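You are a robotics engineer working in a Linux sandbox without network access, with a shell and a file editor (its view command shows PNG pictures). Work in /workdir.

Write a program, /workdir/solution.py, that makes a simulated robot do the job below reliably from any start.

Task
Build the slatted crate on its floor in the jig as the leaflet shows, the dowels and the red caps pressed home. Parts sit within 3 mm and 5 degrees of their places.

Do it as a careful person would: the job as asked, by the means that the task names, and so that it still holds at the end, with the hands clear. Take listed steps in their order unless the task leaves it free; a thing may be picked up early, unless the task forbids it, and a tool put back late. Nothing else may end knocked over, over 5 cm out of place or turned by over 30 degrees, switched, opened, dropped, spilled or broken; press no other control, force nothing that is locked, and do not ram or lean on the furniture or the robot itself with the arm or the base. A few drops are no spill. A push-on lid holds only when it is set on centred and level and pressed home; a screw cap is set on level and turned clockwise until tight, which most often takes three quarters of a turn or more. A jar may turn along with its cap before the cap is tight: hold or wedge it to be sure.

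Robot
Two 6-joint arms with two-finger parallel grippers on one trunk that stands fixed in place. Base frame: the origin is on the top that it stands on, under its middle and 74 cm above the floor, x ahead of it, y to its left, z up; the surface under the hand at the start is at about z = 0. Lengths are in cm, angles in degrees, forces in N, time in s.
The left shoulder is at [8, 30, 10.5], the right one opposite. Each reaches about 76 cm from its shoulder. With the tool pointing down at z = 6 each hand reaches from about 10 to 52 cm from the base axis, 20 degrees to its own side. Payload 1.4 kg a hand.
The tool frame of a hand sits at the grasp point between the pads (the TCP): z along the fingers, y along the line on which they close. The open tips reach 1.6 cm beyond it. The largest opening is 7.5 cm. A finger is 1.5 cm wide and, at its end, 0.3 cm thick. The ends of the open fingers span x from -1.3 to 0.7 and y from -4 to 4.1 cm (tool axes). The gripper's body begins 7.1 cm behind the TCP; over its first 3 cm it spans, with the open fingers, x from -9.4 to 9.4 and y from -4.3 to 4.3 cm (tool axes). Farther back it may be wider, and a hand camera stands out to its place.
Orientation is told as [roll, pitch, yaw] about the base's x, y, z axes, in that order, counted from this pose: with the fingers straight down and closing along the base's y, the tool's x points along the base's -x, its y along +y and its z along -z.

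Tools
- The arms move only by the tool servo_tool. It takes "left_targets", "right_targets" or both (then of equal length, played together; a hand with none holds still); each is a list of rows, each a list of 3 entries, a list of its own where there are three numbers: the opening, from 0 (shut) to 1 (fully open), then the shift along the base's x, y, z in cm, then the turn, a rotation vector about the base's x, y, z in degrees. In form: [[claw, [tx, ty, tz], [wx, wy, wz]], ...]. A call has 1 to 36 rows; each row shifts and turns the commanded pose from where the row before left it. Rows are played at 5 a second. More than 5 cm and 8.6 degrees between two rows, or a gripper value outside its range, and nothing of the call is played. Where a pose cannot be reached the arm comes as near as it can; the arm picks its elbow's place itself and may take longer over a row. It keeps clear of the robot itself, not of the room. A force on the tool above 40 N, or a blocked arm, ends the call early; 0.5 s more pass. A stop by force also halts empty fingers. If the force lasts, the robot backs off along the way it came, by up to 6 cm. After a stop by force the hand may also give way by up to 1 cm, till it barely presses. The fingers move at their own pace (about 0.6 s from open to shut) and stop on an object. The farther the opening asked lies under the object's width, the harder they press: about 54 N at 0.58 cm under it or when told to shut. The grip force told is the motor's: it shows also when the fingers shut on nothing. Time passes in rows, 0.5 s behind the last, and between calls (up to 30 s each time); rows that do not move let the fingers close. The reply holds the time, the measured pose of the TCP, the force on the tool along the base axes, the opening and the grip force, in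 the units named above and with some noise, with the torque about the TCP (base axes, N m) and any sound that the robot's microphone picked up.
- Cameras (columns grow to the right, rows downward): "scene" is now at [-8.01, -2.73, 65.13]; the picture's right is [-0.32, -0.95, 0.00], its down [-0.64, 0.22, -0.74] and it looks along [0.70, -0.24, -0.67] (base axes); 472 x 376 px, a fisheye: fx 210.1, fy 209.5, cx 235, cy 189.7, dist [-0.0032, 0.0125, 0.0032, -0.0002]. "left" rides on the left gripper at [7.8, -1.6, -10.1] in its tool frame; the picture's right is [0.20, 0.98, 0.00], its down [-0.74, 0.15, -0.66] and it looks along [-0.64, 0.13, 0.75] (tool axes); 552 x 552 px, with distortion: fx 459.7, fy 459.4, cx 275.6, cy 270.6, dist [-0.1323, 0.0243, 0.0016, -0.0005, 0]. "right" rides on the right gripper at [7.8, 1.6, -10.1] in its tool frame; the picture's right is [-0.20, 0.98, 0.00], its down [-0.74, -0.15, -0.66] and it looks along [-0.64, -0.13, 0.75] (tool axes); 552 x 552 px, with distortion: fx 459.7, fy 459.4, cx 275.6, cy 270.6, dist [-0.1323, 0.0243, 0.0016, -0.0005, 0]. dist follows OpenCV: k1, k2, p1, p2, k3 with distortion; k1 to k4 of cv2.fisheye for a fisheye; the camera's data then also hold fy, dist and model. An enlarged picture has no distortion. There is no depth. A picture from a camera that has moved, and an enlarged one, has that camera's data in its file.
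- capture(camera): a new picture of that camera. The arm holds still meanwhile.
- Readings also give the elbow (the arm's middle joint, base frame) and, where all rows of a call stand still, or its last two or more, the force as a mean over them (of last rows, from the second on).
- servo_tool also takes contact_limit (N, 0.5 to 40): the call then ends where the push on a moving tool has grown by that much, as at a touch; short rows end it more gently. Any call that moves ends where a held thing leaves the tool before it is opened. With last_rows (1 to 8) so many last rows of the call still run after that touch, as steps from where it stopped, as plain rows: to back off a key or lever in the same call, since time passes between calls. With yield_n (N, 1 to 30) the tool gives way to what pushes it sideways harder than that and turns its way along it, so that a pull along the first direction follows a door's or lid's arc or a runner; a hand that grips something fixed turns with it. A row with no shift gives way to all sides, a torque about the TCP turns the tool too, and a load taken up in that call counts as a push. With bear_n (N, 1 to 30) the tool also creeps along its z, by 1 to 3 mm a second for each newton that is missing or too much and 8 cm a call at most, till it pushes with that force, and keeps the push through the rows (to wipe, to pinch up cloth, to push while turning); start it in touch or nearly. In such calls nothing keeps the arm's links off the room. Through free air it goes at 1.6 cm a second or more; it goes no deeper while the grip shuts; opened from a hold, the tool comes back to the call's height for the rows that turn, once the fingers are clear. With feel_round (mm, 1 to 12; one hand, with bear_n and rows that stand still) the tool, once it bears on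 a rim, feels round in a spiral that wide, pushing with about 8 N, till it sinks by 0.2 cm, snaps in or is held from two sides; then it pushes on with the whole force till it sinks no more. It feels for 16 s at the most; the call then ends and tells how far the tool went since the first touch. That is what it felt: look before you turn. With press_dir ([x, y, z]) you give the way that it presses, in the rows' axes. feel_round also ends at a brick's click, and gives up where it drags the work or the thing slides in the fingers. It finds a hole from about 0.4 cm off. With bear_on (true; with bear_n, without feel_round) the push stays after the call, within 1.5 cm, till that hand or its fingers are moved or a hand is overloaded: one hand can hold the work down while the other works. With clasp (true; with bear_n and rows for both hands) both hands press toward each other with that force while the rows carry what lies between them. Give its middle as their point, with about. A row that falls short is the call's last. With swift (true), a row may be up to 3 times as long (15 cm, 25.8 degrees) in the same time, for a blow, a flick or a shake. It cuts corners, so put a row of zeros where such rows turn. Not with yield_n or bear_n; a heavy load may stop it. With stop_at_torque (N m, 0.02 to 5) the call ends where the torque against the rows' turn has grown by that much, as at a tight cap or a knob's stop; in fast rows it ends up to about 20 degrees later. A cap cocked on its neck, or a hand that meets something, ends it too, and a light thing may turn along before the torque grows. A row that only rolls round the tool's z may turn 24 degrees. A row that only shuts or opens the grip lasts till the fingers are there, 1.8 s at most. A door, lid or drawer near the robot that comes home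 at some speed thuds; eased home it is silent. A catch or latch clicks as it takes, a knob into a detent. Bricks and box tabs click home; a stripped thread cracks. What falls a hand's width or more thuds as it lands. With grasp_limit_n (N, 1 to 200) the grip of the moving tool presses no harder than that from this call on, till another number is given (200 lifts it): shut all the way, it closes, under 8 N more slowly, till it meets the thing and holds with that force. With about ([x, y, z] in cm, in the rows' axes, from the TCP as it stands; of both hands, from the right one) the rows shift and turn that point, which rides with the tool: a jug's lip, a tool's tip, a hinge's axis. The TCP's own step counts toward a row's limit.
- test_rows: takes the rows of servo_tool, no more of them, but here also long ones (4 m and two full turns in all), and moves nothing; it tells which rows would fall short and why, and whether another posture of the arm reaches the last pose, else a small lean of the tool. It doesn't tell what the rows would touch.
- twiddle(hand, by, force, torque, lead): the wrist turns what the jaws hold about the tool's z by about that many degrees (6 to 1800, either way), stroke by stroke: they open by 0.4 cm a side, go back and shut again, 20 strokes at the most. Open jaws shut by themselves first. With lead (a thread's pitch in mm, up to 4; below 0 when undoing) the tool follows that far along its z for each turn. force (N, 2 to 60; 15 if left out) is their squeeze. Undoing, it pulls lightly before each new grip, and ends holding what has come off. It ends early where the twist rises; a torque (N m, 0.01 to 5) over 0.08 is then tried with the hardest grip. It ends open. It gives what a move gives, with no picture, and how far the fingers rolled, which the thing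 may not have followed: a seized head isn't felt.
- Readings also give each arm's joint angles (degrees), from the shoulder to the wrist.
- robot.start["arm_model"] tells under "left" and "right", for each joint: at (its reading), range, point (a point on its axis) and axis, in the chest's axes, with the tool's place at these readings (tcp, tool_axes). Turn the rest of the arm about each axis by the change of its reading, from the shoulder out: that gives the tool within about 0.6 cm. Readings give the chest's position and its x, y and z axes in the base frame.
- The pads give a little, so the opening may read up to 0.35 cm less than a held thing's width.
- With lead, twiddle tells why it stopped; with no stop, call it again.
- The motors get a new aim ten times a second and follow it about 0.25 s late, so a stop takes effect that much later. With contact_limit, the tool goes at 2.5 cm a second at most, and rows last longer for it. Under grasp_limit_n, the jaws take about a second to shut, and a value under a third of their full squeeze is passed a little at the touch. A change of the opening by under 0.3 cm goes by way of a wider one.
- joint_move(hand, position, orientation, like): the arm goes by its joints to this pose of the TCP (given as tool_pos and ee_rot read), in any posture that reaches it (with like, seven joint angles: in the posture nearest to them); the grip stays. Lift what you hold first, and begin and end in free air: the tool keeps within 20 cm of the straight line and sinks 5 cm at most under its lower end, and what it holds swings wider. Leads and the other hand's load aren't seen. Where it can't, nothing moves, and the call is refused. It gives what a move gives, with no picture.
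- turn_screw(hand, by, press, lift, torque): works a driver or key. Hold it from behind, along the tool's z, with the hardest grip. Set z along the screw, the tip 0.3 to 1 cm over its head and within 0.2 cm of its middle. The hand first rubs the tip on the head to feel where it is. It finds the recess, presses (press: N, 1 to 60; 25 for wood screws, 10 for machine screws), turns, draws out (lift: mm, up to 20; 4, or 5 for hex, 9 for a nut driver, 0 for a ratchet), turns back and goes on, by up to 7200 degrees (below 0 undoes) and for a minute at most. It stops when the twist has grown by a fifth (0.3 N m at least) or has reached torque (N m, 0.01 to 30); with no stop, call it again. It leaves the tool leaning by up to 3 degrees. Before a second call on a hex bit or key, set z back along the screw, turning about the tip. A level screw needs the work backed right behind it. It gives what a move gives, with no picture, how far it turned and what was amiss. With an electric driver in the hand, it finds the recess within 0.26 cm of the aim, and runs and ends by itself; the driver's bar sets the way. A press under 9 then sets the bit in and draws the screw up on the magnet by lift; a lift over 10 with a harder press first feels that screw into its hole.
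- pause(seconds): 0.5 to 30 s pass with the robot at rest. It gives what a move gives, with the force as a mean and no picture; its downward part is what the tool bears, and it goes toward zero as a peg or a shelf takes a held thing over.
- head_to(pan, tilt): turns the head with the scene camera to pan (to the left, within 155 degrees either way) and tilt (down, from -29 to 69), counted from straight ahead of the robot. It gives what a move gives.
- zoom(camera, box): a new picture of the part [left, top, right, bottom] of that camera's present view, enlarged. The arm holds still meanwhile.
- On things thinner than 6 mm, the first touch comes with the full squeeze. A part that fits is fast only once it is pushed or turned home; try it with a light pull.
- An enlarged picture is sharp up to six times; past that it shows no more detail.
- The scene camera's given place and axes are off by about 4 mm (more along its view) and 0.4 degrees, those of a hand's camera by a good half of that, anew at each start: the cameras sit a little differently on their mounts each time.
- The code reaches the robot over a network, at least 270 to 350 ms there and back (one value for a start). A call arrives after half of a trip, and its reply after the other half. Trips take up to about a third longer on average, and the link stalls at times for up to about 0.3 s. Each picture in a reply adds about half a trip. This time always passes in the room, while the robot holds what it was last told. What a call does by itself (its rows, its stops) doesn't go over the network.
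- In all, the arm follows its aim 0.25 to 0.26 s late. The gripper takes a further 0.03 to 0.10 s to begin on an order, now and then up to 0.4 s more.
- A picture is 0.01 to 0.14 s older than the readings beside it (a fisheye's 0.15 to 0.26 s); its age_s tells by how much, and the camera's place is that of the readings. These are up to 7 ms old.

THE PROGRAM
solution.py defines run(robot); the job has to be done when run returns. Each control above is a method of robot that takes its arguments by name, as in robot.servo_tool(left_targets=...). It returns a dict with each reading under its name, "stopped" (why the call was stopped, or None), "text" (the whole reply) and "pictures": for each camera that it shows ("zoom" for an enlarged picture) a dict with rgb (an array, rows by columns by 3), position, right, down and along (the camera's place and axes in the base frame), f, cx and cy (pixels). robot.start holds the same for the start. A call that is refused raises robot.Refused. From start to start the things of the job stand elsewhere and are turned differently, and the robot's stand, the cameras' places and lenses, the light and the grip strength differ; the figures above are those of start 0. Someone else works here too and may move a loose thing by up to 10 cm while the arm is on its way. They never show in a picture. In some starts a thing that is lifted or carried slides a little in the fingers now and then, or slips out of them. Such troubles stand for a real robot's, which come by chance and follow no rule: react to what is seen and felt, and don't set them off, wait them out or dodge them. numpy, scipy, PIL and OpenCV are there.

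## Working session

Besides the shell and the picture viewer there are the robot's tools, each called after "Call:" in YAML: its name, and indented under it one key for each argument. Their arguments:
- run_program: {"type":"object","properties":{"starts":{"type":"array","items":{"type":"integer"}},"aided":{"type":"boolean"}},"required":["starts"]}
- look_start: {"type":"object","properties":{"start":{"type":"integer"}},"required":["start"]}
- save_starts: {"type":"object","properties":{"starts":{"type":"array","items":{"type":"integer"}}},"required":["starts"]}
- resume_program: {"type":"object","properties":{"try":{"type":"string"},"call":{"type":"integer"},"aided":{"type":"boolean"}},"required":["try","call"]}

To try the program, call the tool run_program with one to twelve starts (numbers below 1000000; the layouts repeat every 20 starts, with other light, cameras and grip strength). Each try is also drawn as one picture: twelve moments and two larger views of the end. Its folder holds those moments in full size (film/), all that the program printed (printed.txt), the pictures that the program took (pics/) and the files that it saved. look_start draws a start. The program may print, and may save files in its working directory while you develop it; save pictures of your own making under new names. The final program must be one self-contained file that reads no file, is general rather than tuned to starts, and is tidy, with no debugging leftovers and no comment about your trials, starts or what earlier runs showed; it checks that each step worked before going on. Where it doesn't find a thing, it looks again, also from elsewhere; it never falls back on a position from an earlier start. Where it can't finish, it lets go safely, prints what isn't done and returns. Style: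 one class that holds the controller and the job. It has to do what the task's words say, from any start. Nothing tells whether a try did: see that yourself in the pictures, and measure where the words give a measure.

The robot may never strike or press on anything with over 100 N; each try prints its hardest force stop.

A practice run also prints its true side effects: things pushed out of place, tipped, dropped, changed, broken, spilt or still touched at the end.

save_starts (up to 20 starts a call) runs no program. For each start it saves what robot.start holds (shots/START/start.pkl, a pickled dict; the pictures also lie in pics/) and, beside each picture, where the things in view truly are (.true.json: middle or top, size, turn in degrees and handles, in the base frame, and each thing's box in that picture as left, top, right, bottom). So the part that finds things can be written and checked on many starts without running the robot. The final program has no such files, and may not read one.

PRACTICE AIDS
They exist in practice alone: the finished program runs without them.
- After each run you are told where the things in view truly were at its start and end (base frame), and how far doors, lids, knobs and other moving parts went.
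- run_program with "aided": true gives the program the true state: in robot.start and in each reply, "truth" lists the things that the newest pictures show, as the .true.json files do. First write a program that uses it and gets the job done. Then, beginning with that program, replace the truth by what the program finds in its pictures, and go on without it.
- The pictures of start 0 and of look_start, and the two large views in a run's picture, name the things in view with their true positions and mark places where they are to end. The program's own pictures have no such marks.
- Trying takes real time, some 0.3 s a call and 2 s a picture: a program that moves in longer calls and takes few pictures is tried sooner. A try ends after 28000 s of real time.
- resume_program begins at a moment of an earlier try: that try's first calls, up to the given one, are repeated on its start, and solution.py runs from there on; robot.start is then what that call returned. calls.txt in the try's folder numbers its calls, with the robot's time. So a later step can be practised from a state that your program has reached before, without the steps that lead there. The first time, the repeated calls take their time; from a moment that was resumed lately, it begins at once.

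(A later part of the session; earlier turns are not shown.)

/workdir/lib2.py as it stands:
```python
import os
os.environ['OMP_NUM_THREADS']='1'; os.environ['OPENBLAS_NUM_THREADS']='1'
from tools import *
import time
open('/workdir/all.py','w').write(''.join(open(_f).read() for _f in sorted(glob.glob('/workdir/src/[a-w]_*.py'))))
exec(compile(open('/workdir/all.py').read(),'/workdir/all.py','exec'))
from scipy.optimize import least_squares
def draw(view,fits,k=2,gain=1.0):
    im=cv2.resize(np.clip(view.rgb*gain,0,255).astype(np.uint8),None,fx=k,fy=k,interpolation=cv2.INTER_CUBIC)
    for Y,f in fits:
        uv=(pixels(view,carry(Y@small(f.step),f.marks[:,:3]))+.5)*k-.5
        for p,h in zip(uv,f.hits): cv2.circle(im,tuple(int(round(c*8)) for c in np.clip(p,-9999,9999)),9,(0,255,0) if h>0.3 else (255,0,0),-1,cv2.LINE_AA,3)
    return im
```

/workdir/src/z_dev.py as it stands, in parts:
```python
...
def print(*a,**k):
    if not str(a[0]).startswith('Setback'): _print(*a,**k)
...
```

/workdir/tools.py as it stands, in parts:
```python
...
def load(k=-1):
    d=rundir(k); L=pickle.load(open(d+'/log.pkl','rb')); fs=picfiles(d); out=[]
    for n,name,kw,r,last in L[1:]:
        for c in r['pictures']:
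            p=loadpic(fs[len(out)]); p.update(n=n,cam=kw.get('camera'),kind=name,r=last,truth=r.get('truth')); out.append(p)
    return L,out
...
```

Call:
run_program:
  starts: [601,603,604,606,608,609,612,614,619,611,615,618]
  aided: true

```text
start 601: the program ran to its end; ended at 1897 s after 1136 calls; force stops 0; side effects: none; picture: runs/030_start601/film.png
truly, at the start (base frame, cm): long drilled slat middle [13.0, 50.6, 0.8], turned -134.0 degrees; long drilled slat middle [38.3, 40.0, 0.8], turned -91.0 degrees; short drilled slat middle [9.2, -6.5, 0.8], turned 85.0 degrees; short drilled slat middle [55.6, 1.6, 0.8], turned 92.0 degrees; green slat middle [28.4, 40.1, 0.8], turned -86.0 degrees; green slat middle [45.2, 42.0, 0.8], turned -88.0 degrees; short drilled slat middle [48.8, -7.5, 0.8], turned 74.0 degrees; short drilled slat middle [24.3, -16.8, 0.8], turned -130.0 degrees; long drilled slat middle [50.4, 41.9, 0.8], turned -90.0 degrees; long drilled slat middle [33.3, 40.0, 0.8], turned -90.0 degrees; crate handle middle [38.8, -16.1, 2.3], turned 70.0 degrees; crate handle middle [58.6, -31.1, 2.3], turned 14.0 degrees; corner dowel middle [23.8, -31.0, 6.8], turned -90.0 degrees; corner dowel middle [28.8, -31.0, 6.8], turned -94.0 degrees; corner dowel middle [33.8, -31.0, 6.8], turned -90.0 degrees; corner dowel middle [38.8, -31.0, 6.8], turned -90.0 degrees
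truly, at the end (base frame, cm): long drilled slat middle [41.3, 10.0, 3.6], turned 90.0 degrees; long drilled slat middle [41.2, 10.0, 10.0], turned 90.0 degrees; short drilled slat middle [35.2, 19.9, 5.2], turned -180.0 degrees; short drilled slat middle [35.1, 20.0, 8.4], turned -180.0 degrees; green slat middle [41.3, 10.0, 6.8], turned 91.0 degrees; green slat middle [29.2, 9.9, 6.8], turned 90.0 degrees; short drilled slat middle [35.3, 0.0, 8.4], turned 0.0 degrees; short drilled slat middle [35.3, 0.0, 5.2], turned -180.0 degrees; long drilled slat middle [29.3, 9.9, 10.0], turned 90.0 degrees; long drilled slat middle [29.2, 9.9, 3.6], turned 90.0 degrees; crate handle middle [35.2, 19.9, 13.1], turned -179.0 degrees; crate handle middle [35.3, -0.1, 13.1], turned 0.0 degrees; dowel cap middle [29.2, 19.9, 13.5], turned 158.0 degrees; dowel cap middle [41.2, 20.0, 13.5], turned 106.0 degrees; dowel cap middle [41.3, 0.0, 13.5], turned 93.0 degrees; dowel cap middle [29.3, -0.1, 13.5], turned -108.0 degrees
The crate is built.
done calls 1136 pics 454 real 2511 cpu 74 left 0

start 603: the program ran to its end; ended at 2096 s after 1321 calls; force stops 6, the hardest at 55 N; side effects: none; picture: runs/030_start603/film.png
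truly, at the start (base frame, cm): long drilled slat middle [25.9, 33.9, 0.8], turned -85.0 degrees; long drilled slat middle [37.9, 28.3, 0.8], turned -89.0 degrees; short drilled slat middle [18.7, -22.9, 0.8], turned 171.0 degrees; short drilled slat middle [48.5, -26.0, 0.8], turned -91.0 degrees; green slat middle [15.9, 23.3, 0.8], turned -85.0 degrees; green slat middle [43.7, 30.3, 0.8], turned -94.0 degrees; short drilled slat middle [13.5, -1.9, 0.8], turned -58.0 degrees; short drilled slat middle [37.3, -27.1, 0.8], turned -117.0 degrees; long drilled slat middle [50.2, 30.2, 0.8], turned -91.0 degrees; long drilled slat middle [32.4, 33.7, 0.8], turned -89.0 degrees; crate handle middle [35.3, -46.5, 2.3], turned -179.0 degrees; crate handle middle [57.1, -20.4, 2.3], turned 119.0 degrees; corner dowel middle [33.8, -41.0, 6.8], turned -90.0 degrees; corner dowel middle [38.8, -41.0, 6.8], turned -90.0 degrees; dowel cap middle [20.6, -15.2, 1.1], turned -36.0 degrees; dowel cap middle [28.0, -15.9, 1.1], turned 83.0 degrees
truly, at the end (base frame, cm): long drilled slat middle [29.3, 0.0, 10.0], turned 90.0 degrees; long drilled slat middle [29.2, 0.0, 3.6], turned -90.0 degrees; short drilled slat middle [35.3, -10.0, 5.2], turned -180.0 degrees; short drilled slat middle [35.3, -10.0, 8.4], turned -180.0 degrees; green slat middle [41.2, 0.0, 6.8], turned -90.0 degrees; green slat middle [29.3, -0.1, 6.8], turned 90.0 degrees; short drilled slat middle [35.3, 10.0, 5.2], turned 0.0 degrees; short drilled slat middle [35.2, 10.0, 8.4], turned 0.0 degrees; long drilled slat middle [41.3, 0.0, 10.0], turned 90.0 degrees; long drilled slat middle [41.3, 0.0, 3.6], turned 90.0 degrees; crate handle middle [35.2, 10.0, 13.1], turned -180.0 degrees; crate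 handle middle [35.2, -10.1, 13.1], turned -180.0 degrees; corner dowel middle [29.3, -10.0, 7.4], turned -15.0 degrees; dowel cap middle [41.3, 10.0, 13.5], turned 5.0 degrees; dowel cap middle [41.3, -10.0, 13.5], turned -122.0 degrees; dowel cap middle [29.3, 10.0, 13.5], turned 120.0 degrees
Stopped because the right arm stopped (stopped in row 8 (right hand): the force on the tool passed its limit at 51 N (the readings are from after the stop) (hand on the robot's body); the commanded pose is now the measured one). Not done: cap.
done calls 1321 pics 454 real 2814 cpu 94 left 1

start 604: the program ran to its end; ended at 797 s after 420 calls; force stops 0; side effects: cr dowel3 is still touched; picture: runs/030_start604/film.png
truly, at the start (base frame, cm): long drilled slat middle [1.1, 47.4, 0.8], turned -36.0 degrees; long drilled slat middle [33.5, 53.0, 0.8], turned -85.0 degrees; short drilled slat middle [19.9, -4.3, 0.8], turned -118.0 degrees; short drilled slat middle [48.2, -16.8, 0.8], turned 178.0 degrees; green slat middle [17.2, 50.7, 0.8], turned -96.0 degrees; green slat middle [40.4, 57.5, 0.8], turned -88.0 degrees; short drilled slat middle [7.6, -12.8, 0.8], turned 76.0 degrees; short drilled slat middle [35.6, -1.4, 0.8], turned -95.0 degrees; long drilled slat middle [44.8, 55.0, 0.8], turned -90.0 degrees; long drilled slat middle [25.0, 56.4, 0.8], turned -89.0 degrees; crate handle middle [10.5, 10.7, 2.3], turned 166.0 degrees; crate handle middle [52.4, 12.5, 2.3], turned 132.0 degrees; corner dowel middle [18.8, -16.0, 6.8], turned -90.0 degrees; corner dowel middle [23.8, -16.0, 6.8], turned -90.0 degrees; corner dowel middle [28.8, -16.0, 6.8], turned -90.0 degrees; corner dowel middle [33.8, -16.0, 6.8], turned -90.0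 degrees
truly, at the end (base frame, cm): long drilled slat middle [9.0, 60.2, 0.8], turned -90.0 degrees; long drilled slat middle [33.5, 53.0, 0.8], turned -85.0 degrees; short drilled slat middle [19.9, -4.3, 0.8], turned -118.0 degrees; short drilled slat middle [48.2, -16.8, 0.8], turned 178.0 degrees; green slat middle [17.2, 50.7, 0.8], turned -96.0 degrees; green slat middle [40.4, 57.5, 0.8], turned -88.0 degrees; short drilled slat middle [7.6, -12.8, 0.8], turned 76.0 degrees; short drilled slat middle [35.6, -1.4, 0.8], turned -95.0 degrees; long drilled slat middle [44.8, 55.0, 0.8], turned -90.0 degrees; long drilled slat middle [25.0, 56.4, 0.8], turned -89.0 degrees; crate handle middle [10.5, 10.7, 2.3], turned 166.0 degrees; crate handle middle [52.4, 12.5, 2.3], turned 132.0 degrees; corner dowel middle [36.3, 35.0, 7.4], turned 0.0 degrees; corner dowel middle [24.3, 35.0, 7.4], turned -16.0 degrees; corner dowel middle [36.3, 15.0, 7.4], turned -60.0 degrees; corner dowel middle [24.8, 15.5, 12.8], turned -46.0 degrees
Stopped because there is no room to put the dowel down. Not done: dowel, long slat, long slat, short slat, short slat, green slat, green slat, short slat, short slat, long slat, long slat, handle, handle, cap, cap, cap, cap.
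Not done: taking the hands clear, because there is no room to put the dowel down.
done calls 420 pics 171 real 888 cpu 81 left 17

start 606: the program ran to its end; ended at 708 s after 382 calls; force stops 0; side effects: cr dowel3 is still touched; picture: runs/030_start606/film.png
truly, at the start (base frame, cm): long drilled slat middle [13.4, 50.9, 0.8], turned 86.0 degrees; long drilled slat middle [39.2, 48.8, 0.8], turned -93.0 degrees; short drilled slat middle [28.9, -6.9, 0.8], turned -64.0 degrees; short drilled slat middle [54.6, 12.9, 0.8], turned -45.0 degrees; green slat middle [23.4, 50.9, 0.8], turned -85.0 degrees; green slat middle [44.9, 47.2, 0.8], turned -95.0 degrees; short drilled slat middle [64.1, -3.9, 0.8], turned -70.0 degrees; short drilled slat middle [38.1, -6.1, 0.8], turned -90.0 degrees; long drilled slat middle [50.5, 43.5, 0.8], turned -92.0 degrees; long drilled slat middle [33.0, 51.9, 0.8], turned -93.0 degrees; crate handle middle [15.8, 1.6, 2.3], turned 85.0 degrees; crate handle middle [55.4, -19.8, 2.3], turned -163.0 degrees; corner dowel middle [23.8, -21.0, 6.8], turned -90.0 degrees; corner dowel middle [28.8, -21.0, 6.8], turned -90.0 degrees; corner dowel middle [33.8, -21.0, 6.8], turned -90.0 degrees; corner dowel middle [38.8, -21.0, 6.8], turned -90.0 degrees
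truly, at the end (base frame, cm): long drilled slat middle [15.1, 63.1, 0.8], turned 68.0 degrees; long drilled slat middle [39.2, 48.8, 0.8], turned -93.0 degrees; short drilled slat middle [28.9, -6.9, 0.8], turned -64.0 degrees; short drilled slat middle [54.6, 12.9, 0.8], turned -45.0 degrees; green slat middle [23.4, 50.9, 0.8], turned -85.0 degrees; green slat middle [44.9, 47.2, 0.8], turned -95.0 degrees; short drilled slat middle [64.1, -3.9, 0.8], turned -70.0 degrees; short drilled slat middle [38.1, -6.1, 0.8], turned -90.0 degrees; long drilled slat middle [50.5, 43.5, 0.8], turned -92.0 degrees; long drilled slat middle [33.0, 51.9, 0.8], turned -93.0 degrees; crate handle middle [15.8, 1.6, 2.3], turned 85.0 degrees; crate handle middle [55.4, -19.8, 2.3], turned -163.0 degrees; corner dowel middle [41.2, 30.0, 7.4], turned -15.0 degrees; corner dowel middle [29.2, 30.0, 7.5], turned -30.0 degrees; corner dowel middle [41.2, 10.0, 7.4], turned -60.0 degrees; corner dowel middle [29.4, 10.0, 11.9], turned -30.0 degrees
Stopped because there is no room to put the dowel down. Not done: dowel, long slat, long slat, short slat, short slat, green slat, green slat, short slat, short slat, long slat, long slat, handle, handle, cap, cap, cap, cap.
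Not done: taking the hands clear, because there is no room to put the dowel down.
done calls 382 pics 159 real 798 cpu 62 left 17

start 608: the program ran to its end; ended at 1746 s after 1012 calls; force stops 0; side effects: none; picture: runs/030_start608/film.png
truly, at the start (base frame, cm): long drilled slat middle [15.1, 60.6, 0.8], turned 45.0 degrees; long drilled slat middle [39.2, 61.6, 0.8], turned -91.0 degrees; short drilled slat middle [27.3, 4.7, 0.8], turned 105.0 degrees; short drilled slat middle [56.5, -11.9, 0.8], turned 117.0 degrees; green slat middle [27.4, 62.3, 0.8], turned -89.0 degrees; green slat middle [44.4, 60.8, 0.8], turned -91.0 degrees; short drilled slat middle [15.4, -6.8, 0.8], turned 81.0 degrees; short drilled slat middle [41.1, 5.1, 0.8], turned 66.0 degrees; long drilled slat middle [49.5, 60.2, 0.8], turned -91.0 degrees; long drilled slat middle [33.5, 63.6, 0.8], turned -85.0 degrees; crate handle middle [33.3, 3.0, 2.3], turned -90.0 degrees; crate handle middle [56.0, 12.1, 2.3], turned -100.0 degrees; corner dowel middle [23.8, -11.0, 6.8], turned -90.0 degrees; corner dowel middle [28.8, -11.0, 6.8], turned -90.0 degrees; corner dowel middle [33.8, -11.0, 6.8], turned -90.0 degrees; corner dowel middle [38.8, -11.0, 6.8], turned -90.0 degrees
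truly, at the end (base frame, cm): long drilled slat middle [41.2, 30.0, 3.6], turned 90.0 degrees; long drilled slat middle [41.1, 29.9, 10.0], turned 90.0 degrees; short drilled slat middle [35.2, 19.9, 5.2], turned -180.0 degrees; short drilled slat middle [35.1, 20.0, 8.4], turned 180.0 degrees; green slat middle [41.2, 29.9, 6.8], turned -90.0 degrees; green slat middle [29.2, 29.9, 6.8], turned 90.0 degrees; short drilled slat middle [35.2, 39.9, 5.2], turned 180.0 degrees; short drilled slat middle [35.2, 40.0, 8.4], turned 180.0 degrees; long drilled slat middle [29.2, 29.9, 10.0], turned -90.0 degrees; long drilled slat middle [29.2, 29.9, 3.6], turned -90.0 degrees; crate handle middle [35.2, 39.9, 13.1], turned 0.0 degrees; crate handle middle [35.1, 19.9, 13.1], turned 0.0 degrees; dowel cap middle [41.2, 19.9, 13.5], turned 0.0 degrees; dowel cap middle [29.2, 19.9, 13.5], turned 26.0 degrees; dowel cap middle [29.2, 39.9, 13.5], turned 69.0 degrees; dowel cap middle [41.2, 39.9, 13.5], turned -117.0 degrees
The crate is built.
done calls 1012 pics 452 real 2300 cpu 85 left 0

start 609: the program ran to its end; ended at 1873 s after 1076 calls; force stops 0; side effects: none; picture: runs/030_start609/film.png
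truly, at the start (base frame, cm): long drilled slat middle [19.5, 57.8, 0.8], turned -88.0 degrees; long drilled slat middle [36.6, 61.0, 0.8], turned -82.0 degrees; short drilled slat middle [58.7, 2.1, 0.8], turned 49.0 degrees; short drilled slat middle [58.2, 15.2, 0.8], turned -18.0 degrees; green slat middle [0.8, 48.8, 0.8], turned -64.0 degrees; green slat middle [44.3, 64.0, 0.8], turned -96.0 degrees; short drilled slat middle [10.1, -12.5, 0.8], turned 93.0 degrees; short drilled slat middle [12.4, 15.0, 0.8], turned -118.0 degrees; long drilled slat middle [49.9, 61.2, 0.8], turned -91.0 degrees; long drilled slat middle [27.1, 59.4, 0.8], turned 104.0 degrees; crate handle middle [31.6, 3.5, 2.3], turned -119.0 degrees; crate handle middle [56.6, 23.0, 2.3], turned 6.0 degrees; corner dowel middle [23.8, -11.0, 6.8], turned -90.0 degrees; corner dowel middle [28.8, -11.0, 6.8], turned -90.0 degrees; corner dowel middle [33.8, -11.0, 6.8], turned -90.0 degrees; corner dowel middle [38.8, -11.0, 6.8], turned -90.0 degrees
truly, at the end (base frame, cm): long drilled slat middle [41.2, 30.0, 3.6], turned -90.0 degrees; long drilled slat middle [41.2, 30.0, 10.0], turned -90.0 degrees; short drilled slat middle [35.2, 20.0, 8.4], turned 180.0 degrees; short drilled slat middle [35.2, 40.0, 8.4], turned 0.0 degrees; green slat middle [41.2, 29.9, 6.8], turned 90.0 degrees; green slat middle [29.2, 29.9, 6.8], turned -90.0 degrees; short drilled slat middle [35.2, 40.0, 5.2], turned -180.0 degrees; short drilled slat middle [35.2, 20.0, 5.2], turned 0.0 degrees; long drilled slat middle [29.2, 30.0, 10.0], turned -90.0 degrees; long drilled slat middle [29.2, 30.0, 3.6], turned -90.0 degrees; crate handle middle [35.1, 39.9, 13.1], turned 0.0 degrees; crate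 handle middle [35.2, 19.9, 13.1], turned 0.0 degrees; dowel cap middle [41.2, 39.9, 13.5], turned 117.0 degrees; dowel cap middle [29.2, 19.9, 13.5], turned 38.0 degrees; dowel cap middle [29.2, 39.9, 13.5], turned 146.0 degrees; dowel cap middle [41.2, 19.9, 13.5], turned 54.0 degrees
The crate is built.
done calls 1076 pics 461 real 2454 cpu 83 left 0

start 612: the program ran to its end; ended at 1968 s after 1147 calls; force stops 0; side effects: none; picture: runs/030_start612/film.png
truly, at the start (base frame, cm): long drilled slat middle [9.7, 9.6, 0.8], turned -1.0 degrees; long drilled slat middle [39.5, 19.5, 0.8], turned -86.0 degrees; short drilled slat middle [27.8, -39.3, 0.8], turned -81.0 degrees; short drilled slat middle [55.1, -26.2, 0.8], turned -21.0 degrees; green slat middle [24.8, 18.6, 0.8], turned -88.0 degrees; green slat middle [44.8, 25.0, 0.8], turned -88.0 degrees; short drilled slat middle [22.0, -36.4, 0.8], turned -88.0 degrees; short drilled slat middle [42.7, -40.4, 0.8], turned -78.0 degrees; long drilled slat middle [49.8, 20.0, 0.8], turned -90.0 degrees; long drilled slat middle [32.2, 18.8, 0.8], turned -87.0 degrees; crate handle middle [33.5, -36.3, 2.3], turned -91.0 degrees; crate handle middle [55.9, -41.8, 2.3], turned 117.0 degrees; corner dowel middle [23.8, -51.0, 6.8], turned -90.0 degrees; dowel cap middle [21.3, -13.2, 1.1], turned 18.0 degrees; dowel cap middle [11.8, -6.0, 1.1], turned -38.0 degrees; dowel cap middle [15.5, -23.5, 1.1], turned -58.0 degrees
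truly, at the end (base frame, cm): long drilled slat middle [41.3, -10.1, 3.6], turned 90.0 degrees; long drilled slat middle [41.3, -10.1, 10.0], turned -90.0 degrees; short drilled slat middle [35.3, -0.1, 5.2], turned 0.0 degrees; short drilled slat middle [35.3, -20.1, 8.4], turned 0.0 degrees; green slat middle [41.3, -10.1, 6.8], turned -90.0 degrees; green slat middle [29.3, -10.1, 6.8], turned -90.0 degrees; short drilled slat middle [35.3, -0.1, 8.4], turned 0.0 degrees; short drilled slat middle [35.3, -20.1, 5.2], turned 0.0 degrees; long drilled slat middle [29.3, -10.1, 10.0], turned -90.0 degrees; long drilled slat middle [29.2, -10.1, 3.6], turned -90.0 degrees; crate handle middle [35.2, -0.1, 13.1], turned 180.0 degrees; crate handle middle [35.3, -20.1, 13.1], turned 180.0 degrees; dowel cap middle [41.3, -0.1, 13.5], turned 78.0 degrees; dowel cap middle [41.3, -20.1, 13.5], turned -99.0 degrees; dowel cap middle [29.3, -0.1, 13.5], turned -56.0 degrees; dowel cap middle [29.3, -20.1, 13.5], turned -170.0 degrees
The crate is built.
done calls 1147 pics 475 real 2720 cpu 103 left 0

start 614: the program ran to its end; ended at 1424 s after 797 calls; force stops 0; side effects: none; picture: runs/030_start614/film.png
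truly, at the start (base frame, cm): long drilled slat middle [19.0, 60.7, 0.8], turned -143.0 degrees; long drilled slat middle [39.6, 48.8, 0.8], turned -92.0 degrees; short drilled slat middle [27.9, -9.2, 0.8], turned -94.0 degrees; short drilled slat middle [39.8, -7.4, 0.8], turned 40.0 degrees; green slat middle [22.2, 21.5, 0.8], turned 95.0 degrees; green slat middle [44.3, 50.0, 0.8], turned -90.0 degrees; short drilled slat middle [4.5, -18.5, 0.8], turned 167.0 degrees; short drilled slat middle [55.1, -15.7, 0.8], turned 85.0 degrees; long drilled slat middle [49.1, 55.5, 0.8], turned -88.0 degrees; long drilled slat middle [33.2, 52.2, 0.8], turned -86.0 degrees; crate handle middle [11.8, 7.5, 2.3], turned -117.0 degrees; crate handle middle [63.5, 2.2, 2.3], turned 138.0 degrees; corner dowel middle [23.8, -21.0, 6.8], turned -90.0 degrees; corner dowel middle [28.8, -21.0, 6.8], turned -90.0 degrees; corner dowel middle [33.8, -21.0, 6.8], turned -90.0 degrees; corner dowel middle [38.8, -21.0, 6.8], turned -90.0 degrees
truly, at the end (base frame, cm): long drilled slat middle [41.3, 20.1, 3.6], turned 90.0 degrees; long drilled slat middle [39.6, 48.8, 0.8], turned -92.0 degrees; short drilled slat middle [35.2, 30.1, 5.2], turned 0.0 degrees; short drilled slat middle [35.3, 10.1, 5.2], turned 0.0 degrees; green slat middle [41.3, 20.2, 6.8], turned 90.0 degrees; green slat middle [29.3, 20.0, 6.8], turned 90.0 degrees; short drilled slat middle [6.4, -19.2, 1.2], turned 176.0 degrees; short drilled slat middle [35.2, 30.1, 8.4], turned 0.0 degrees; long drilled slat middle [49.1, 55.5, 0.8], turned -88.0 degrees; long drilled slat middle [29.3, 20.1, 3.6], turned 90.0 degrees; crate handle middle [11.8, 7.5, 2.3], turned -117.0 degrees; crate handle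 middle [63.5, 2.2, 2.3], turned 138.0 degrees; corner dowel middle [41.3, 30.1, 7.4], turned -29.0 degrees; corner dowel middle [29.2, 30.1, 7.4], turned -20.0 degrees; corner dowel middle [41.3, 10.1, 7.4], turned -66.0 degrees; corner dowel middle [29.3, 10.1, 7.4], turned -53.0 degrees
A short slat slipped from the left hand.
Stopped because no short slat was within reach. Not done: short slat, long slat, long slat, handle, handle, cap, cap, cap, cap.
done calls 797 pics 337 real 1675 cpu 80 left 9

start 619: the program ran to its end; ended at 1818 s after 1077 calls; force stops 0; side effects: none; picture: runs/030_start619/film.png
truly, at the start (base frame, cm): long drilled slat middle [16.7, 60.8, 0.8], turned 68.0 degrees; long drilled slat middle [38.7, 69.8, 0.8], turned 96.0 degrees; short drilled slat middle [25.0, 2.5, 0.8], turned -94.0 degrees; short drilled slat middle [61.1, -6.0, 0.8], turned -123.0 degrees; green slat middle [29.1, 59.7, 0.8], turned -90.0 degrees; green slat middle [44.3, 60.0, 0.8], turned -90.0 degrees; short drilled slat middle [12.3, -5.1, 0.8], turned -127.0 degrees; short drilled slat middle [41.5, 14.3, 0.8], turned 0.0 degrees; long drilled slat middle [49.4, 43.8, 0.8], turned 95.0 degrees; long drilled slat middle [33.3, 60.0, 0.8], turned -90.0 degrees; crate handle middle [35.1, 3.0, 2.3], turned -76.0 degrees; crate handle middle [48.2, -10.5, 2.3], turned -86.0 degrees; corner dowel middle [23.8, -11.0, 6.8], turned -90.0 degrees; corner dowel middle [28.8, -11.0, 6.8], turned -90.0 degrees; corner dowel middle [33.8, -11.0, 6.8], turned -90.0 degrees; corner dowel middle [38.8, -11.0, 6.8], turned -90.0 degrees
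truly, at the end (base frame, cm): long drilled slat middle [41.2, 30.0, 3.6], turned -90.0 degrees; long drilled slat middle [29.2, 30.0, 10.0], turned -90.0 degrees; short drilled slat middle [35.3, 40.0, 5.2], turned 0.0 degrees; short drilled slat middle [35.2, 20.0, 8.4], turned -180.0 degrees; green slat middle [41.2, 30.0, 6.8], turned 90.0 degrees; green slat middle [29.2, 30.0, 6.8], turned 90.0 degrees; short drilled slat middle [35.3, 20.0, 5.2], turned 0.0 degrees; short drilled slat middle [35.2, 40.0, 8.4], turned 0.0 degrees; long drilled slat middle [41.2, 30.0, 10.0], turned -90.0 degrees; long drilled slat middle [29.2, 30.0, 3.6], turned 90.0 degrees; crate handle middle [35.2, 40.0, 13.1], turned 0.0 degrees; crate handle middle [35.2, 20.0, 13.1], turned 0.0 degrees; dowel cap middle [41.2, 20.0, 13.5], turned 18.0 degrees; dowel cap middle [41.2, 40.0, 13.5], turned -6.0 degrees; dowel cap middle [29.2, 40.0, 13.5], turned 147.0 degrees; dowel cap middle [29.2, 20.0, 13.5], turned 63.0 degrees
The crate is built.
done calls 1077 pics 453 real 2469 cpu 69 left 0

start 611: the program ran to its end; ended at 1880 s after 1128 calls; force stops 0; side effects: none; picture: runs/030_start611/film.png
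truly, at the start (base frame, cm): long drilled slat middle [23.1, 30.0, 0.8], turned -89.0 degrees; long drilled slat middle [38.0, 32.7, 0.8], turned -84.0 degrees; short drilled slat middle [54.1, -24.7, 0.8], turned 3.0 degrees; short drilled slat middle [49.7, -38.7, 0.8], turned 67.0 degrees; green slat middle [27.8, 30.0, 0.8], turned -90.0 degrees; green slat middle [43.8, 29.3, 0.8], turned -91.0 degrees; short drilled slat middle [20.8, -26.1, 0.8], turned 10.0 degrees; short drilled slat middle [26.7, -19.6, 0.8], turned 178.0 degrees; long drilled slat middle [49.5, 24.5, 0.8], turned -92.0 degrees; long drilled slat middle [32.2, 33.1, 0.8], turned 92.0 degrees; crate handle middle [55.4, -11.6, 2.3], turned 179.0 degrees; crate handle middle [61.5, -5.0, 2.3], turned 10.0 degrees; corner dowel middle [33.8, -41.0, 6.8], turned -90.0 degrees; corner dowel middle [38.8, -41.0, 6.8], turned -90.0 degrees; dowel cap middle [4.8, 14.1, 1.1], turned -15.0 degrees; dowel cap middle [20.3, -7.9, 1.1], turned 44.0 degrees
truly, at the end (base frame, cm): long drilled slat middle [41.2, 0.1, 3.6], turned -90.0 degrees; long drilled slat middle [29.2, 0.1, 10.0], turned -90.0 degrees; short drilled slat middle [35.2, -9.9, 5.2], turned 0.0 degrees; short drilled slat middle [35.2, -9.9, 8.4], turned 0.0 degrees; green slat middle [29.2, 0.1, 6.8], turned 90.0 degrees; green slat middle [41.2, 0.1, 6.8], turned 90.0 degrees; short drilled slat middle [35.1, 10.1, 8.4], turned -180.0 degrees; short drilled slat middle [35.2, 10.1, 5.2], turned 180.0 degrees; long drilled slat middle [41.2, 0.1, 10.0], turned -90.0 degrees; long drilled slat middle [29.2, 0.1, 3.6], turned -90.0 degrees; crate handle middle [35.2, -9.9, 13.1], turned -180.0 degrees; crate handle middle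 [35.1, 10.0, 13.1], turned 0.0 degrees; dowel cap middle [29.2, -9.9, 13.5], turned -59.0 degrees; dowel cap middle [41.2, 10.1, 13.5], turned 91.0 degrees; dowel cap middle [41.2, -9.9, 13.5], turned 43.0 degrees; dowel cap middle [29.2, 10.1, 13.5], turned 73.0 degrees
The crate is built.
done calls 1128 pics 439 real 2467 cpu 68 left 0

start 615: the program ran to its end; ended at 2389 s after 1335 calls; force stops 0; side effects: cr cap0 on the floor; picture: runs/030_start615/film.png
truly, at the start (base frame, cm): long drilled slat middle [11.7, 14.3, 0.8], turned 8.0 degrees; long drilled slat middle [38.1, 8.9, 0.8], turned -90.0 degrees; short drilled slat middle [25.3, -38.7, 0.8], turned 151.0 degrees; short drilled slat middle [56.8, -22.3, 0.8], turned 177.0 degrees; green slat middle [27.3, 12.1, 0.8], turned -87.0 degrees; green slat middle [43.0, 10.7, 0.8], turned -90.0 degrees; short drilled slat middle [5.2, -43.6, 0.8], turned 159.0 degrees; short drilled slat middle [60.4, -35.1, 0.8], turned 72.0 degrees; long drilled slat middle [48.9, 9.2, 0.8], turned -85.0 degrees; long drilled slat middle [33.8, 9.2, 0.8], turned -92.0 degrees; crate handle middle [58.6, -60.7, 2.3], turned -179.0 degrees; crate handle middle [40.6, -44.3, 2.3], turned -96.0 degrees; corner dowel middle [23.8, -61.0, 6.8], turned -90.0 degrees; corner dowel middle [28.8, -61.0, 6.8], turned -90.0 degrees; corner dowel middle [33.8, -61.0, 6.8], turned -90.0 degrees; dowel cap middle [17.2, -21.1, 1.1], turned 177.0 degrees
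truly, at the end (base frame, cm): long drilled slat middle [29.3, -19.9, 3.6], turned 90.0 degrees; long drilled slat middle [41.2, -20.0, 10.0], turned -91.0 degrees; short drilled slat middle [35.3, -10.0, 5.2], turned 180.0 degrees; short drilled slat middle [35.2, -29.9, 5.2], turned 180.0 degrees; green slat middle [41.3, -20.0, 6.8], turned -90.0 degrees; green slat middle [29.2, -19.9, 6.8], turned -90.0 degrees; short drilled slat middle [35.4, -9.9, 8.4], turned 180.0 degrees; short drilled slat middle [35.2, -29.9, 8.4], turned -1.0 degrees; long drilled slat middle [29.2, -19.9, 10.0], turned -90.0 degrees; long drilled slat middle [41.3, -20.0, 3.6], turned -90.0 degrees; crate handle middle [35.2, -30.0, 13.1], turned 179.0 degrees; crate handle middle [35.3, -10.0, 13.1], turned 180.0 degrees; corner dowel middle [29.2, -29.9, 7.4], turned -45.0 degrees; dowel cap middle [29.3, -10.0, 13.5], turned 59.0 degrees; dowel cap middle [41.3, -10.0, 13.5], turned -47.0 degrees; dowel cap middle [41.2, -30.0, 13.5], turned -98.0 degrees
A cap slipped from the right hand.
Stopped because no cap was within reach. Not done: cap.
done calls 1335 pics 504 real 2950 cpu 232 left 1

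start 618: the program ran to its end; ended at 1831 s after 1045 calls; force stops 0; side effects: none; picture: runs/030_start618/film.png
truly, at the start (base frame, cm): long drilled slat middle [22.1, 35.1, 0.8], turned 87.0 degrees; long drilled slat middle [40.9, 31.3, 0.8], turned -88.0 degrees; short drilled slat middle [53.0, -40.2, 0.8], turned 20.0 degrees; short drilled slat middle [60.2, -22.3, 0.8], turned -110.0 degrees; green slat middle [27.7, 34.6, 0.8], turned -91.0 degrees; green slat middle [46.1, 27.3, 0.8], turned 90.0 degrees; short drilled slat middle [20.8, -22.2, 0.8], turned 86.0 degrees; short drilled slat middle [35.3, -22.8, 0.8], turned -80.0 degrees; long drilled slat middle [49.8, 30.0, 0.8], turned -90.0 degrees; long drilled slat middle [32.4, 34.9, 0.8], turned -89.0 degrees; crate handle middle [16.9, -42.9, 2.3], turned -97.0 degrees; crate handle middle [57.4, -5.8, 2.3], turned -161.0 degrees; corner dowel middle [33.8, -41.0, 6.8], turned -90.0 degrees; corner dowel middle [38.8, -41.0, 6.8], turned -90.0 degrees; dowel cap middle [13.6, -12.9, 1.1], turned 149.0 degrees; dowel cap middle [9.0, -12.9, 1.1], turned 91.0 degrees
truly, at the end (base frame, cm): long drilled slat middle [29.2, 0.1, 3.6], turned -90.0 degrees; long drilled slat middle [41.2, -0.1, 10.0], turned -90.0 degrees; short drilled slat middle [35.1, -10.0, 5.2], turned 0.0 degrees; short drilled slat middle [35.3, 10.0, 8.4], turned 180.0 degrees; green slat middle [41.2, 0.0, 6.8], turned 90.0 degrees; green slat middle [29.2, 0.1, 6.8], turned 90.0 degrees; short drilled slat middle [35.3, 10.0, 5.2], turned 180.0 degrees; short drilled slat middle [35.2, -10.0, 8.4], turned 180.0 degrees; long drilled slat middle [29.2, 0.0, 10.0], turned 90.0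 degrees; long drilled slat middle [41.2, 0.0, 3.6], turned 90.0 degrees; crate handle middle [35.2, 10.0, 13.1], turned 0.0 degrees; crate handle middle [35.1, -10.0, 13.1], turned 180.0 degrees; dowel cap middle [41.3, 10.0, 13.5], turned -167.0 degrees; dowel cap middle [29.3, 10.0, 13.5], turned -178.0 degrees; dowel cap middle [41.2, -10.0, 13.5], turned -20.0 degrees; dowel cap middle [29.2, -10.0, 13.5], turned 35.0 degrees
The crate is built.
done calls 1045 pics 432 real 2438 cpu 70 left 0
```

```bash
cd /workdir; cp -r src src_030; for f in runs/030_*/log.txt; do echo "== $(basename $(dirname $f)) snaps $(grep -c 'heard: snap' $f) other $(grep -o "heard: [^']*" $f | grep -v 'snap$' | tr '\n' ' ') $(grep '  square' $f | cut -c1-100)"; grep SETBACK $f | cut -c1-170 | head -8; done
```

```text
== 030_start601 snaps 8 other  1133   square [0.6 0.1 0.3] [ 0.4 -0.  -0.3] [0.6 0.2 0.2] [ 0.3 -0.2 -0.2]
== 030_start603 snaps 7 other  
112 SETBACK the left arm stopped (out of reach) @ rake_out find_lost locate park travel go_along follow play
997 SETBACK the cap isn't where it was @ fit deliver fetch pick check_lying
1135 SETBACK the left arm stopped (stopped in row 5 (left hand): the force on the tool passed its limit at 45 N (the readings are from after the stop) (hand on the robot'
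1163 SETBACK the right arm stopped (stopped in row 7 (right hand): the force on the tool passed its limit at 46 N (the readings are from after the stop) (hand on the robo
1187 SETBACK the right arm stopped (stopped in row 7 (right hand): the force on the tool passed its limit at 47 N (the readings are from after the stop) (hand on the robo
1218 SETBACK the right arm stopped (out of reach) @ fit deliver fetch pick glide follow play
1246 SETBACK the right arm stopped (stopped in row 8 (right hand): the force on the tool passed its limit at 55 N (the readings are from after the stop) (hand on the robo
1258 SETBACK the right arm stopped (stopped in row 5 (right hand): the force on the tool passed its limit at 48 N (the readings are from after the stop) (hand on the robo
== 030_start604 snaps 3 other  
367 SETBACK the dowel lies askew in the fingers @ fit deliver insert check_load find_in_hand
393 SETBACK the right arm can't get there @ fit deliver insert line_up glide
395 SETBACK there is no room to put the dowel down @ fit deliver fetch set_down plan_set_down
397 SETBACK there is no room to put the dowel down @ fit deliver fetch set_down plan_set_down
399 SETBACK there is no room to put the dowel down @ fit deliver fetch set_down plan_set_down
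401 SETBACK there is no room to put the dowel down @ fit deliver fetch set_down plan_set_down
403 SETBACK there is no room to put the dowel down @ fit deliver fetch set_down plan_set_down
405 SETBACK there is no room to put the dowel down @ fit deliver fetch set_down plan_set_down
== 030_start606 snaps 3 other  
348 SETBACK the dowel lies askew in the fingers @ fit deliver insert line_up watch check_load find_in_hand
355 SETBACK the right arm can't get there @ fit deliver insert line_up glide
357 SETBACK there is no room to put the dowel down @ fit deliver fetch set_down plan_set_down
359 SETBACK there is no room to put the dowel down @ fit deliver fetch set_down plan_set_down
361 SETBACK there is no room to put the dowel down @ fit deliver fetch set_down plan_set_down
363 SETBACK there is no room to put the dowel down @ fit deliver fetch set_down plan_set_down
365 SETBACK there is no room to put the dowel down @ fit deliver fetch set_down plan_set_down
367 SETBACK there is no room to put the dowel down @ fit deliver fetch set_down plan_set_down
== 030_start608 snaps 8 other  1009   square [0.5 0.2 0.4] [0.3 0.2 0.4] [ 0.3 -0.1 -0.2] [0.3 0.2 0.6]
== 030_start609 snaps 8 other  1073   square [ 0.5 -0.3  0.6] [0.7 0.  0.2] [-0.2 -0.2 -0.3] [ 0.6 -0.1 -0. ]
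577 SETBACK the green slat isn't where it was @ fit deliver fetch pick check_lying
== 030_start611 snaps 8 other  1124   square [0.1 0.2 0.1] [0.4 0.4 0.5] [ 0.3  0.5 -0.1] [-0.2  0.9 -0.3]
1015 SETBACK the robot's own body is in the way @ fit deliver fetch pick
1072 SETBACK the robot's own body is in the way @ fit deliver fetch pick
== 030_start612 snaps 8 other  1143   square [ 0.5 -0.   0.1] [ 0.3 -0.5 -0.1] [ 0.4 -0.  -0.1] [ 0.3 -0.1 -0. ]
== 030_start614 snaps 4 other  
84 SETBACK the long slat isn't where it was @ rake_out rake pick check_lying
124 SETBACK the dowel isn't where it was @ fit deliver fetch pick check_lying
350 SETBACK the dowel isn't where it was @ fit deliver fetch pick check_lying
712 SETBACK the left arm stopped (stopped in row 7 (left hand): the held thing left the tool; the commanded pose is now the measured one) @ fit deliver bring carry_to tra
787 SETBACK no short slat was within reach @ fit deliver fetch
788 SETBACK no short slat was within reach @ fit deliver fetch
789 SETBACK no short slat was within reach @ fit deliver fetch
790 SETBACK no short slat was within reach @ fit deliver fetch
== 030_start615 snaps 7 other heard: thud, thud, thud, thud  
984 SETBACK there is no clear path for the right arm @ fit deliver fetch set_down carry_to travel
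1140 SETBACK the right arm stopped (stopped in row 12 (right hand): the held thing left the tool; the commanded pose is now the measured one) @ fit deliver bring carry_to
1226 SETBACK no cap was within reach @ fit deliver fetch
1243 SETBACK no cap was within reach @ fit deliver fetch
1258 SETBACK no cap was within reach @ fit deliver fetch
1273 SETBACK no cap was within reach @ fit deliver fetch
1288 SETBACK no cap was within reach @ fit deliver fetch
1303 SETBACK no cap was within reach @ fit deliver fetch
== 030_start618 snaps 8 other  1042   square [0.6 0.4 0. ] [ 0.7  0.3 -0.1] [-0.3 -0.3 -0.3] [-0.1  0.3 -0.1]
== 030_start619 snaps 8 other  1074   square [ 0.5  0.  -0.1] [ 0.1  0.  -0.1] [ 0.6 -0.1  0.2] [ 0.6 -0.  -0. ]
```

```bash
cd /workdir; cat > L.sh <<'E'
# L.sh RUN from to [maxlines] ; V=1 shows views
awk -v a=$2 -v b=$3 '$1>=a && $1<=b' runs/$1/log.txt | grep -v "in reach\|would fall" | sed 's/np.float64//g' | if [ -n "$V" ]; then cat; else grep -v "  v [0-9]"; fi | cut -c1-${W:-150} | head -${4:-40}
E
V=1 sh L.sh 030_start606 322 357 45 | sed -E 's/ [hslgc][0-9]+:[0-9]+(\/[0-9]+)?(X[0-9]+)?//g'; echo; sh L.sh 030_start604 335 395 30
```

```text
322     v 322 s f0:78 | d17[0,0,0] d18[-1,-1,-1] d19[-1,0,0]
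323     v 323 l | d17[0,0,0] d18[-1,-1,-1] d19[-1,0,0]
323   home [(0.72), (0.7)] [-1.5 -0.1 -0.1] [-0.1  0.   0. ]
323 fit [('dowel', [3], -1.6)] === t 598.4 real 653
323 pick right dowel [ 38.7 -21.    0.6] cost 1.3 gap 4.4 at [0.  0.  8.2] pitch/roll [20.  0.] q [ 15.   7. 106.  48.  90.   0.]
325     v 325 r | d16[-1,0,0] d17[-1,0,0] d18[-1,-1,-1] d19[-1,0,0]
327     v 327 r  | d16[-1,0,0] d17[-1,0,0] d18[-1,-1,-1] d19[-1,0,0]
332     v 332 s f0:79 d17:66 | d16[-2,0,0] d17[-1,0,0] d18[-1,-1,-1] d19[-1,0,0]
334    slow route 4
336   likeliest [(0, 12), (12, 12), (-6, 11), (6, 11), (18, 9)]
336     v 335 r d16:35X65 d16:35X64 d16:15/20X95 d16:7X86 d16:32X119 d16:18/15X68 d16:21/11X55 d16:21X123 d16:25X42 d16:30X71 d16:38 d16:38 d16:39 d16
337     v 337 s f0:68 d19:61 | d16[-1,0,-11] d17[-1,0,0] d18[-2,0,-1] d19[-1,0,0]
337     v load [(0.43)]
337   likeliest [(None, 12), (0, 9), (12, 7), (6, 7), (18, 2)]
337 insert right
339   settled [0.  0.1 0.3]
340     v 340 r d16:36 f0:59 d17:58 d18:65 | d16[-1,0,-12] d17[-1,0,0] d18[-1,0,-1] d19[-1,0,0]
341     v 341 s f0:68 d19:61 | d16[-1,0,-12] d17[-1,0,0] d18[-1,0,-1] d19[-1,0,0]
341     v load [(0.38)]
341   likeliest [(0, 10), (6, 6), (None, 6), (12, 6), (18, 2)]
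341   line_up [-1.4 -0.3 -1.4] [ 0.5  0.3 -0. ]
346   settled [-0.2 -0.8 -1.1]
348   likeliest [(0, 4), (6, 4), (-6, 3), (12, 2), (18, 2)]
348 SETBACK the dowel lies askew in the fingers @ fit deliver insert line_up watch check_load find_in_hand
349 fit [('dowel', [3], -1.6)] === t 658.6 real 734
351     v 351 s f0:70 d16:17X68 d18:64 d19:62 | d16[-2,0,-14] d17[-1,0,0] d18[0,0,-1] d19[-1,0,0]
354   likeliest [(-6, 6), (-12, 5), (0, 5), (6, 3), (12, 3)]
354     v 353 r d16:29X77 d16:29X77 d16:7/9X32 d16:12X85 d16:14X72 d16:27/9X110 d16:20X97 d16:32/13X75 d16:30X77 d16:39 d16:41 d16:40 d16:27X85 d16:38
355     v 355 s f0:65 d18:48 d19:63 | d16[0,2,-14] d17[-1,0,0] d18[0,-1,-1] d19[-1,0,0]
355     v load [False]
355   likeliest [(6, 12), (None, 6), (0, 6), (18, 6), (12, 5)]
355 insert right
355 SETBACK the right arm can't get there @ fit deliver insert line_up glide
356 fit [('dowel', [3], -1.6)] === t 672.7 real 760
357 set_down right
357 SETBACK there is no room to put the dowel down @ fit deliver fetch set_down plan_set_down

339   settled [-0.3 -1.4 -1.4]
341   likeliest [(24, 5), (-18, 4), (54, 0), (48, 0), (42, 0)]
342     v load [(0.47)]
342   likeliest [(None, 6), (-24, 6), (0, 5), (6, 5), (12, 4)]
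342   line_up [-25.8 -18.2  -2.8] [-3.5 23.4  0. ]
348   settled [0.1 1.5 1.6]
350   likeliest [(-42, 7), (-48, 7), (-24, 7), (-18, 4), (18, 3)]
351     v load [None]
351   line_up [46.4 32.5 21.9] [  5.  -43.8   0. ]
357   settled [-0.   0.1  0.9]
359     v load [False]
359   likeliest [(None, 7), (6, 4), (0, 4), (54, 0), (48, 0)]
359   line_up [0.4 0.6 0.6] [-0.  -0.5 -0. ]
365   feed [1.  1.4 1.1] [-2.9, -7.8, -3.8]
367   likeliest [(6, 2), (12, 2), (54, 0), (48, 0), (42, 0)]
367 SETBACK the dowel lies askew in the fingers @ fit deliver insert check_load find_in_hand
368 fit [('dowel', [3], -1.6)] === t 720.2 real 787
373   likeliest [(6, 13), (0, 8), (-6, 8), (None, 6), (12, 3)]
374     v load [False]
374   likeliest [(6, 8), (12, 8), (0, 7), (-6, 3), (54, 0)]
374 insert right
376   settled [ 0.2  0.2 -0.8]
378     v load [False]
378   likeliest [(6, 10), (12, 9), (-6, 4), (None, 4), (-12, 2)]
378   line_up [-1.3 -0.3 -1.8] [1.  0.2 0. ]
379   settled [ 0.3 -0.2 -0.1]
381   likeliest [(0, 10), (6, 10), (12, 9), (-6, 5), (54, 0)]
382     v load [(0.47)]
382   likeliest [(None, 11), (0, 10), (6, 9), (12, 9), (-6, 3)]
382   line_up [-1.  -0.2 -2.5] [1.7 0.4 0. ]
```

```bash
cd /workdir; V=1 sh L.sh 030_start604 312 336 20 | sed -E 's/ [hslgc][0-9]+:[0-9]+(\/[0-9]+)?(X[0-9]+)?//g' | cut -c1-140; python - <<'E'
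import pickle
for r,a,b in(('604',318,336),('606',328,342)):
  L=pickle.load(open(f'/workdir/runs/030_start{r}/log.pkl','rb'))
  for e in L[a:b]:
    t=e[3]; print(e[0],e[1],[len(v) for k,v in e[2].items() if 'targets' in k],[t[k] for k in t if k.endswith(('tool_pos','ee_rot','finger_gap')) and k.split('_')[0]+'_targets' in e[2]],[ (x['centre'],x['size']) for x in t.get('truth',[]) if e[1]!='servo_tool' and 'corner' in x['name'] and x['centre'][2]>7.6])
E
python vv.py 030_start606 331 335 337 raw=1 cols=3 size=500
```

```text
312   settled [ 0.3 -0.1  0.1]
314   likeliest [(None, 6), (6, 6), (12, 6), (18, 5), (0, 5)]
314     v 313 r d16:25X67 d16:26X66 d16:14X68 d16:23/14X23 d16:18X89 d16:18X79 d16:19X60 d16:28/14X60 d16:30/10X61 d16:32/9X65 d16:31X73 d16
315     v 315 s f0:73 d18:72 d19:34X13 | d16[0,0,-8] d17[1,0,0] d18[1,0,0] d19[1,0,0]
315     v load [False]
315   likeliest [(0, 7), (6, 6), (12, 6), (18, 5), (-6, 4)]
315   line_up [-3.3 -0.8  1.5] [ 0.4  3.  -0. ]
321   settled [0.3 0.3 0.6]
323   likeliest [(6, 7), (12, 7), (18, 7), (0, 6), (None, 6)]
323     v 322 r d16:26X55 d16:28X56 d16:21/11X83 d16:18/11X69 d16:7X72 d16:6X73 d16:28/17X58 d16:24/14X59 d16:33/13X69 d16:33X63 d16:39 d16:
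324     v 324 s f0:72 d18:72 d19:29X13 | d16[3,5,-10] d17[1,0,0] d18[1,0,0] d19[1,0,0]
324     v load [(0.5)]
324   likeliest [(None, 8), (6, 7), (0, 7), (18, 7), (12, 6)]
324   line_up [-2.2 -0.8 -0.7] [-1.8  5.9  0. ]
330   settled [0.5 0.8 0.9]
332   likeliest [(None, 11), (-6, 9), (0, 9), (6, 9), (18, 9)]
332     v 331 r d16:31/14X54 d16:5X54 d16:18/11X25 d16:11/13X22 d16:13/23X14 d16:19/18X50 d16:27/10X56 d16:32/12X61 d16:38 d16:40 d16:22X54 
333     v 333 s f0:73 d18:72 d19:37X13 | d16[0,4,-2] d17[1,0,0] d18[1,0,0] d19[0,0,0]
333     v load [(0.63)]
333   line_up [-6.2 -1.9  7.5] [0.5 3.8 0. ]
318 servo_tool [3] [[23.79, 14.67, 12.53], [2.6, -30.6, 53.9], 0.85] []
319 servo_tool [3] [[23.84, 14.79, 12.74], [2.7, -30.9, 53.9], 0.85] []
320 servo_tool [3] [[23.83, 14.78, 12.74], [2.7, -30.9, 53.9], 0.85] []
321 servo_tool [3] [[23.83, 14.78, 12.74], [2.7, -30.9, 53.9], 0.85] []
322 capture [] [] [([24.4, 14.9, 10.2], [1.0, 1.0, 12.4])]
323 zoom [] [] [([24.4, 14.9, 10.2], [1.0, 1.0, 12.4])]
324 zoom [] [] [([24.3, 14.9, 10.1], [1.0, 1.0, 12.4])]
325 servo_tool [7] [[23.24, 14.21, 12.73], [1.5, -36.8, 54.2], 0.85] []
326 servo_tool [3] [[23.63, 14.29, 12.92], [1.6, -37.3, 53.9], 0.85] []
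327 servo_tool [3] [[23.33, 14.31, 12.9], [1.6, -37.2, 54.2], 0.85] []
328 servo_tool [3] [[23.31, 14.14, 12.54], [1.4, -36.7, 54.3], 0.85] []
329 servo_tool [3] [[23.36, 14.31, 12.84], [1.6, -37.2, 54.2], 0.85] []
330 servo_tool [3] [[23.41, 14.28, 12.82], [1.6, -37.2, 54.1], 0.85] []
331 capture [] [] [([24.1, 14.5, 10.3], [1.0, 1.0, 12.4])]
332 zoom [] [] [([24.1, 14.5, 10.3], [1.0, 1.0, 12.4])]
333 zoom [] [] [([24.1, 14.5, 10.3], [1.0, 1.0, 12.4])]
334 servo_tool [5] [[23.41, 14.34, 11.91], [-1.0, -39.9, 55.7], 0.85] []
335 servo_tool [3] [[23.64, 14.3, 12.13], [-0.9, -40.2, 55.3], 0.85] []
328 servo_tool [7] [[38.87, -20.99, 8.69], [0.0, -19.3, 11.8], 4.35] []
329 servo_tool [2] [[38.89, -20.95, 8.57], [0.0, -19.1, 11.9], 0.86] []
330 servo_tool [9] [[38.79, -20.84, 12.04], [-0.1, -19.3, 12.2], 0.86] []
331 capture [] [] [([38.8, -20.9, 10.2], [1.0, 1.0, 12.4])]
332 zoom [] [] [([38.8, -20.9, 10.2], [1.0, 1.0, 12.4])]
333 servo_tool [36] [[-9.86, 72.09, 28.54], [1.2, -39.1, 108.3], 4.56] []
334 servo_tool [17] [[29.03, 10.05, 12.35], [0.5, -18.6, 56.8], 0.86] []
335 capture [] [] [([29.3, 9.9, 10.2], [1.0, 1.0, 12.4])]
336 zoom [] [] [([29.2, 9.9, 10.2], [1.0, 1.0, 12.4])]
337 zoom [] [] [([29.2, 9.9, 10.2], [1.0, 1.0, 12.4])]
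338 servo_tool [3] [[29.15, 9.76, 12.49], [0.4, -18.6, 56.5], 0.86] []
339 servo_tool [3] [[29.18, 10.0, 12.52], [0.4, -18.9, 56.6], 0.86] []
340 capture [] [] [([29.2, 9.9, 10.4], [1.0, 1.0, 12.4])]
341 zoom [] [] [([29.2, 9.9, 10.4], [1.0, 1.0, 12.4])]
```

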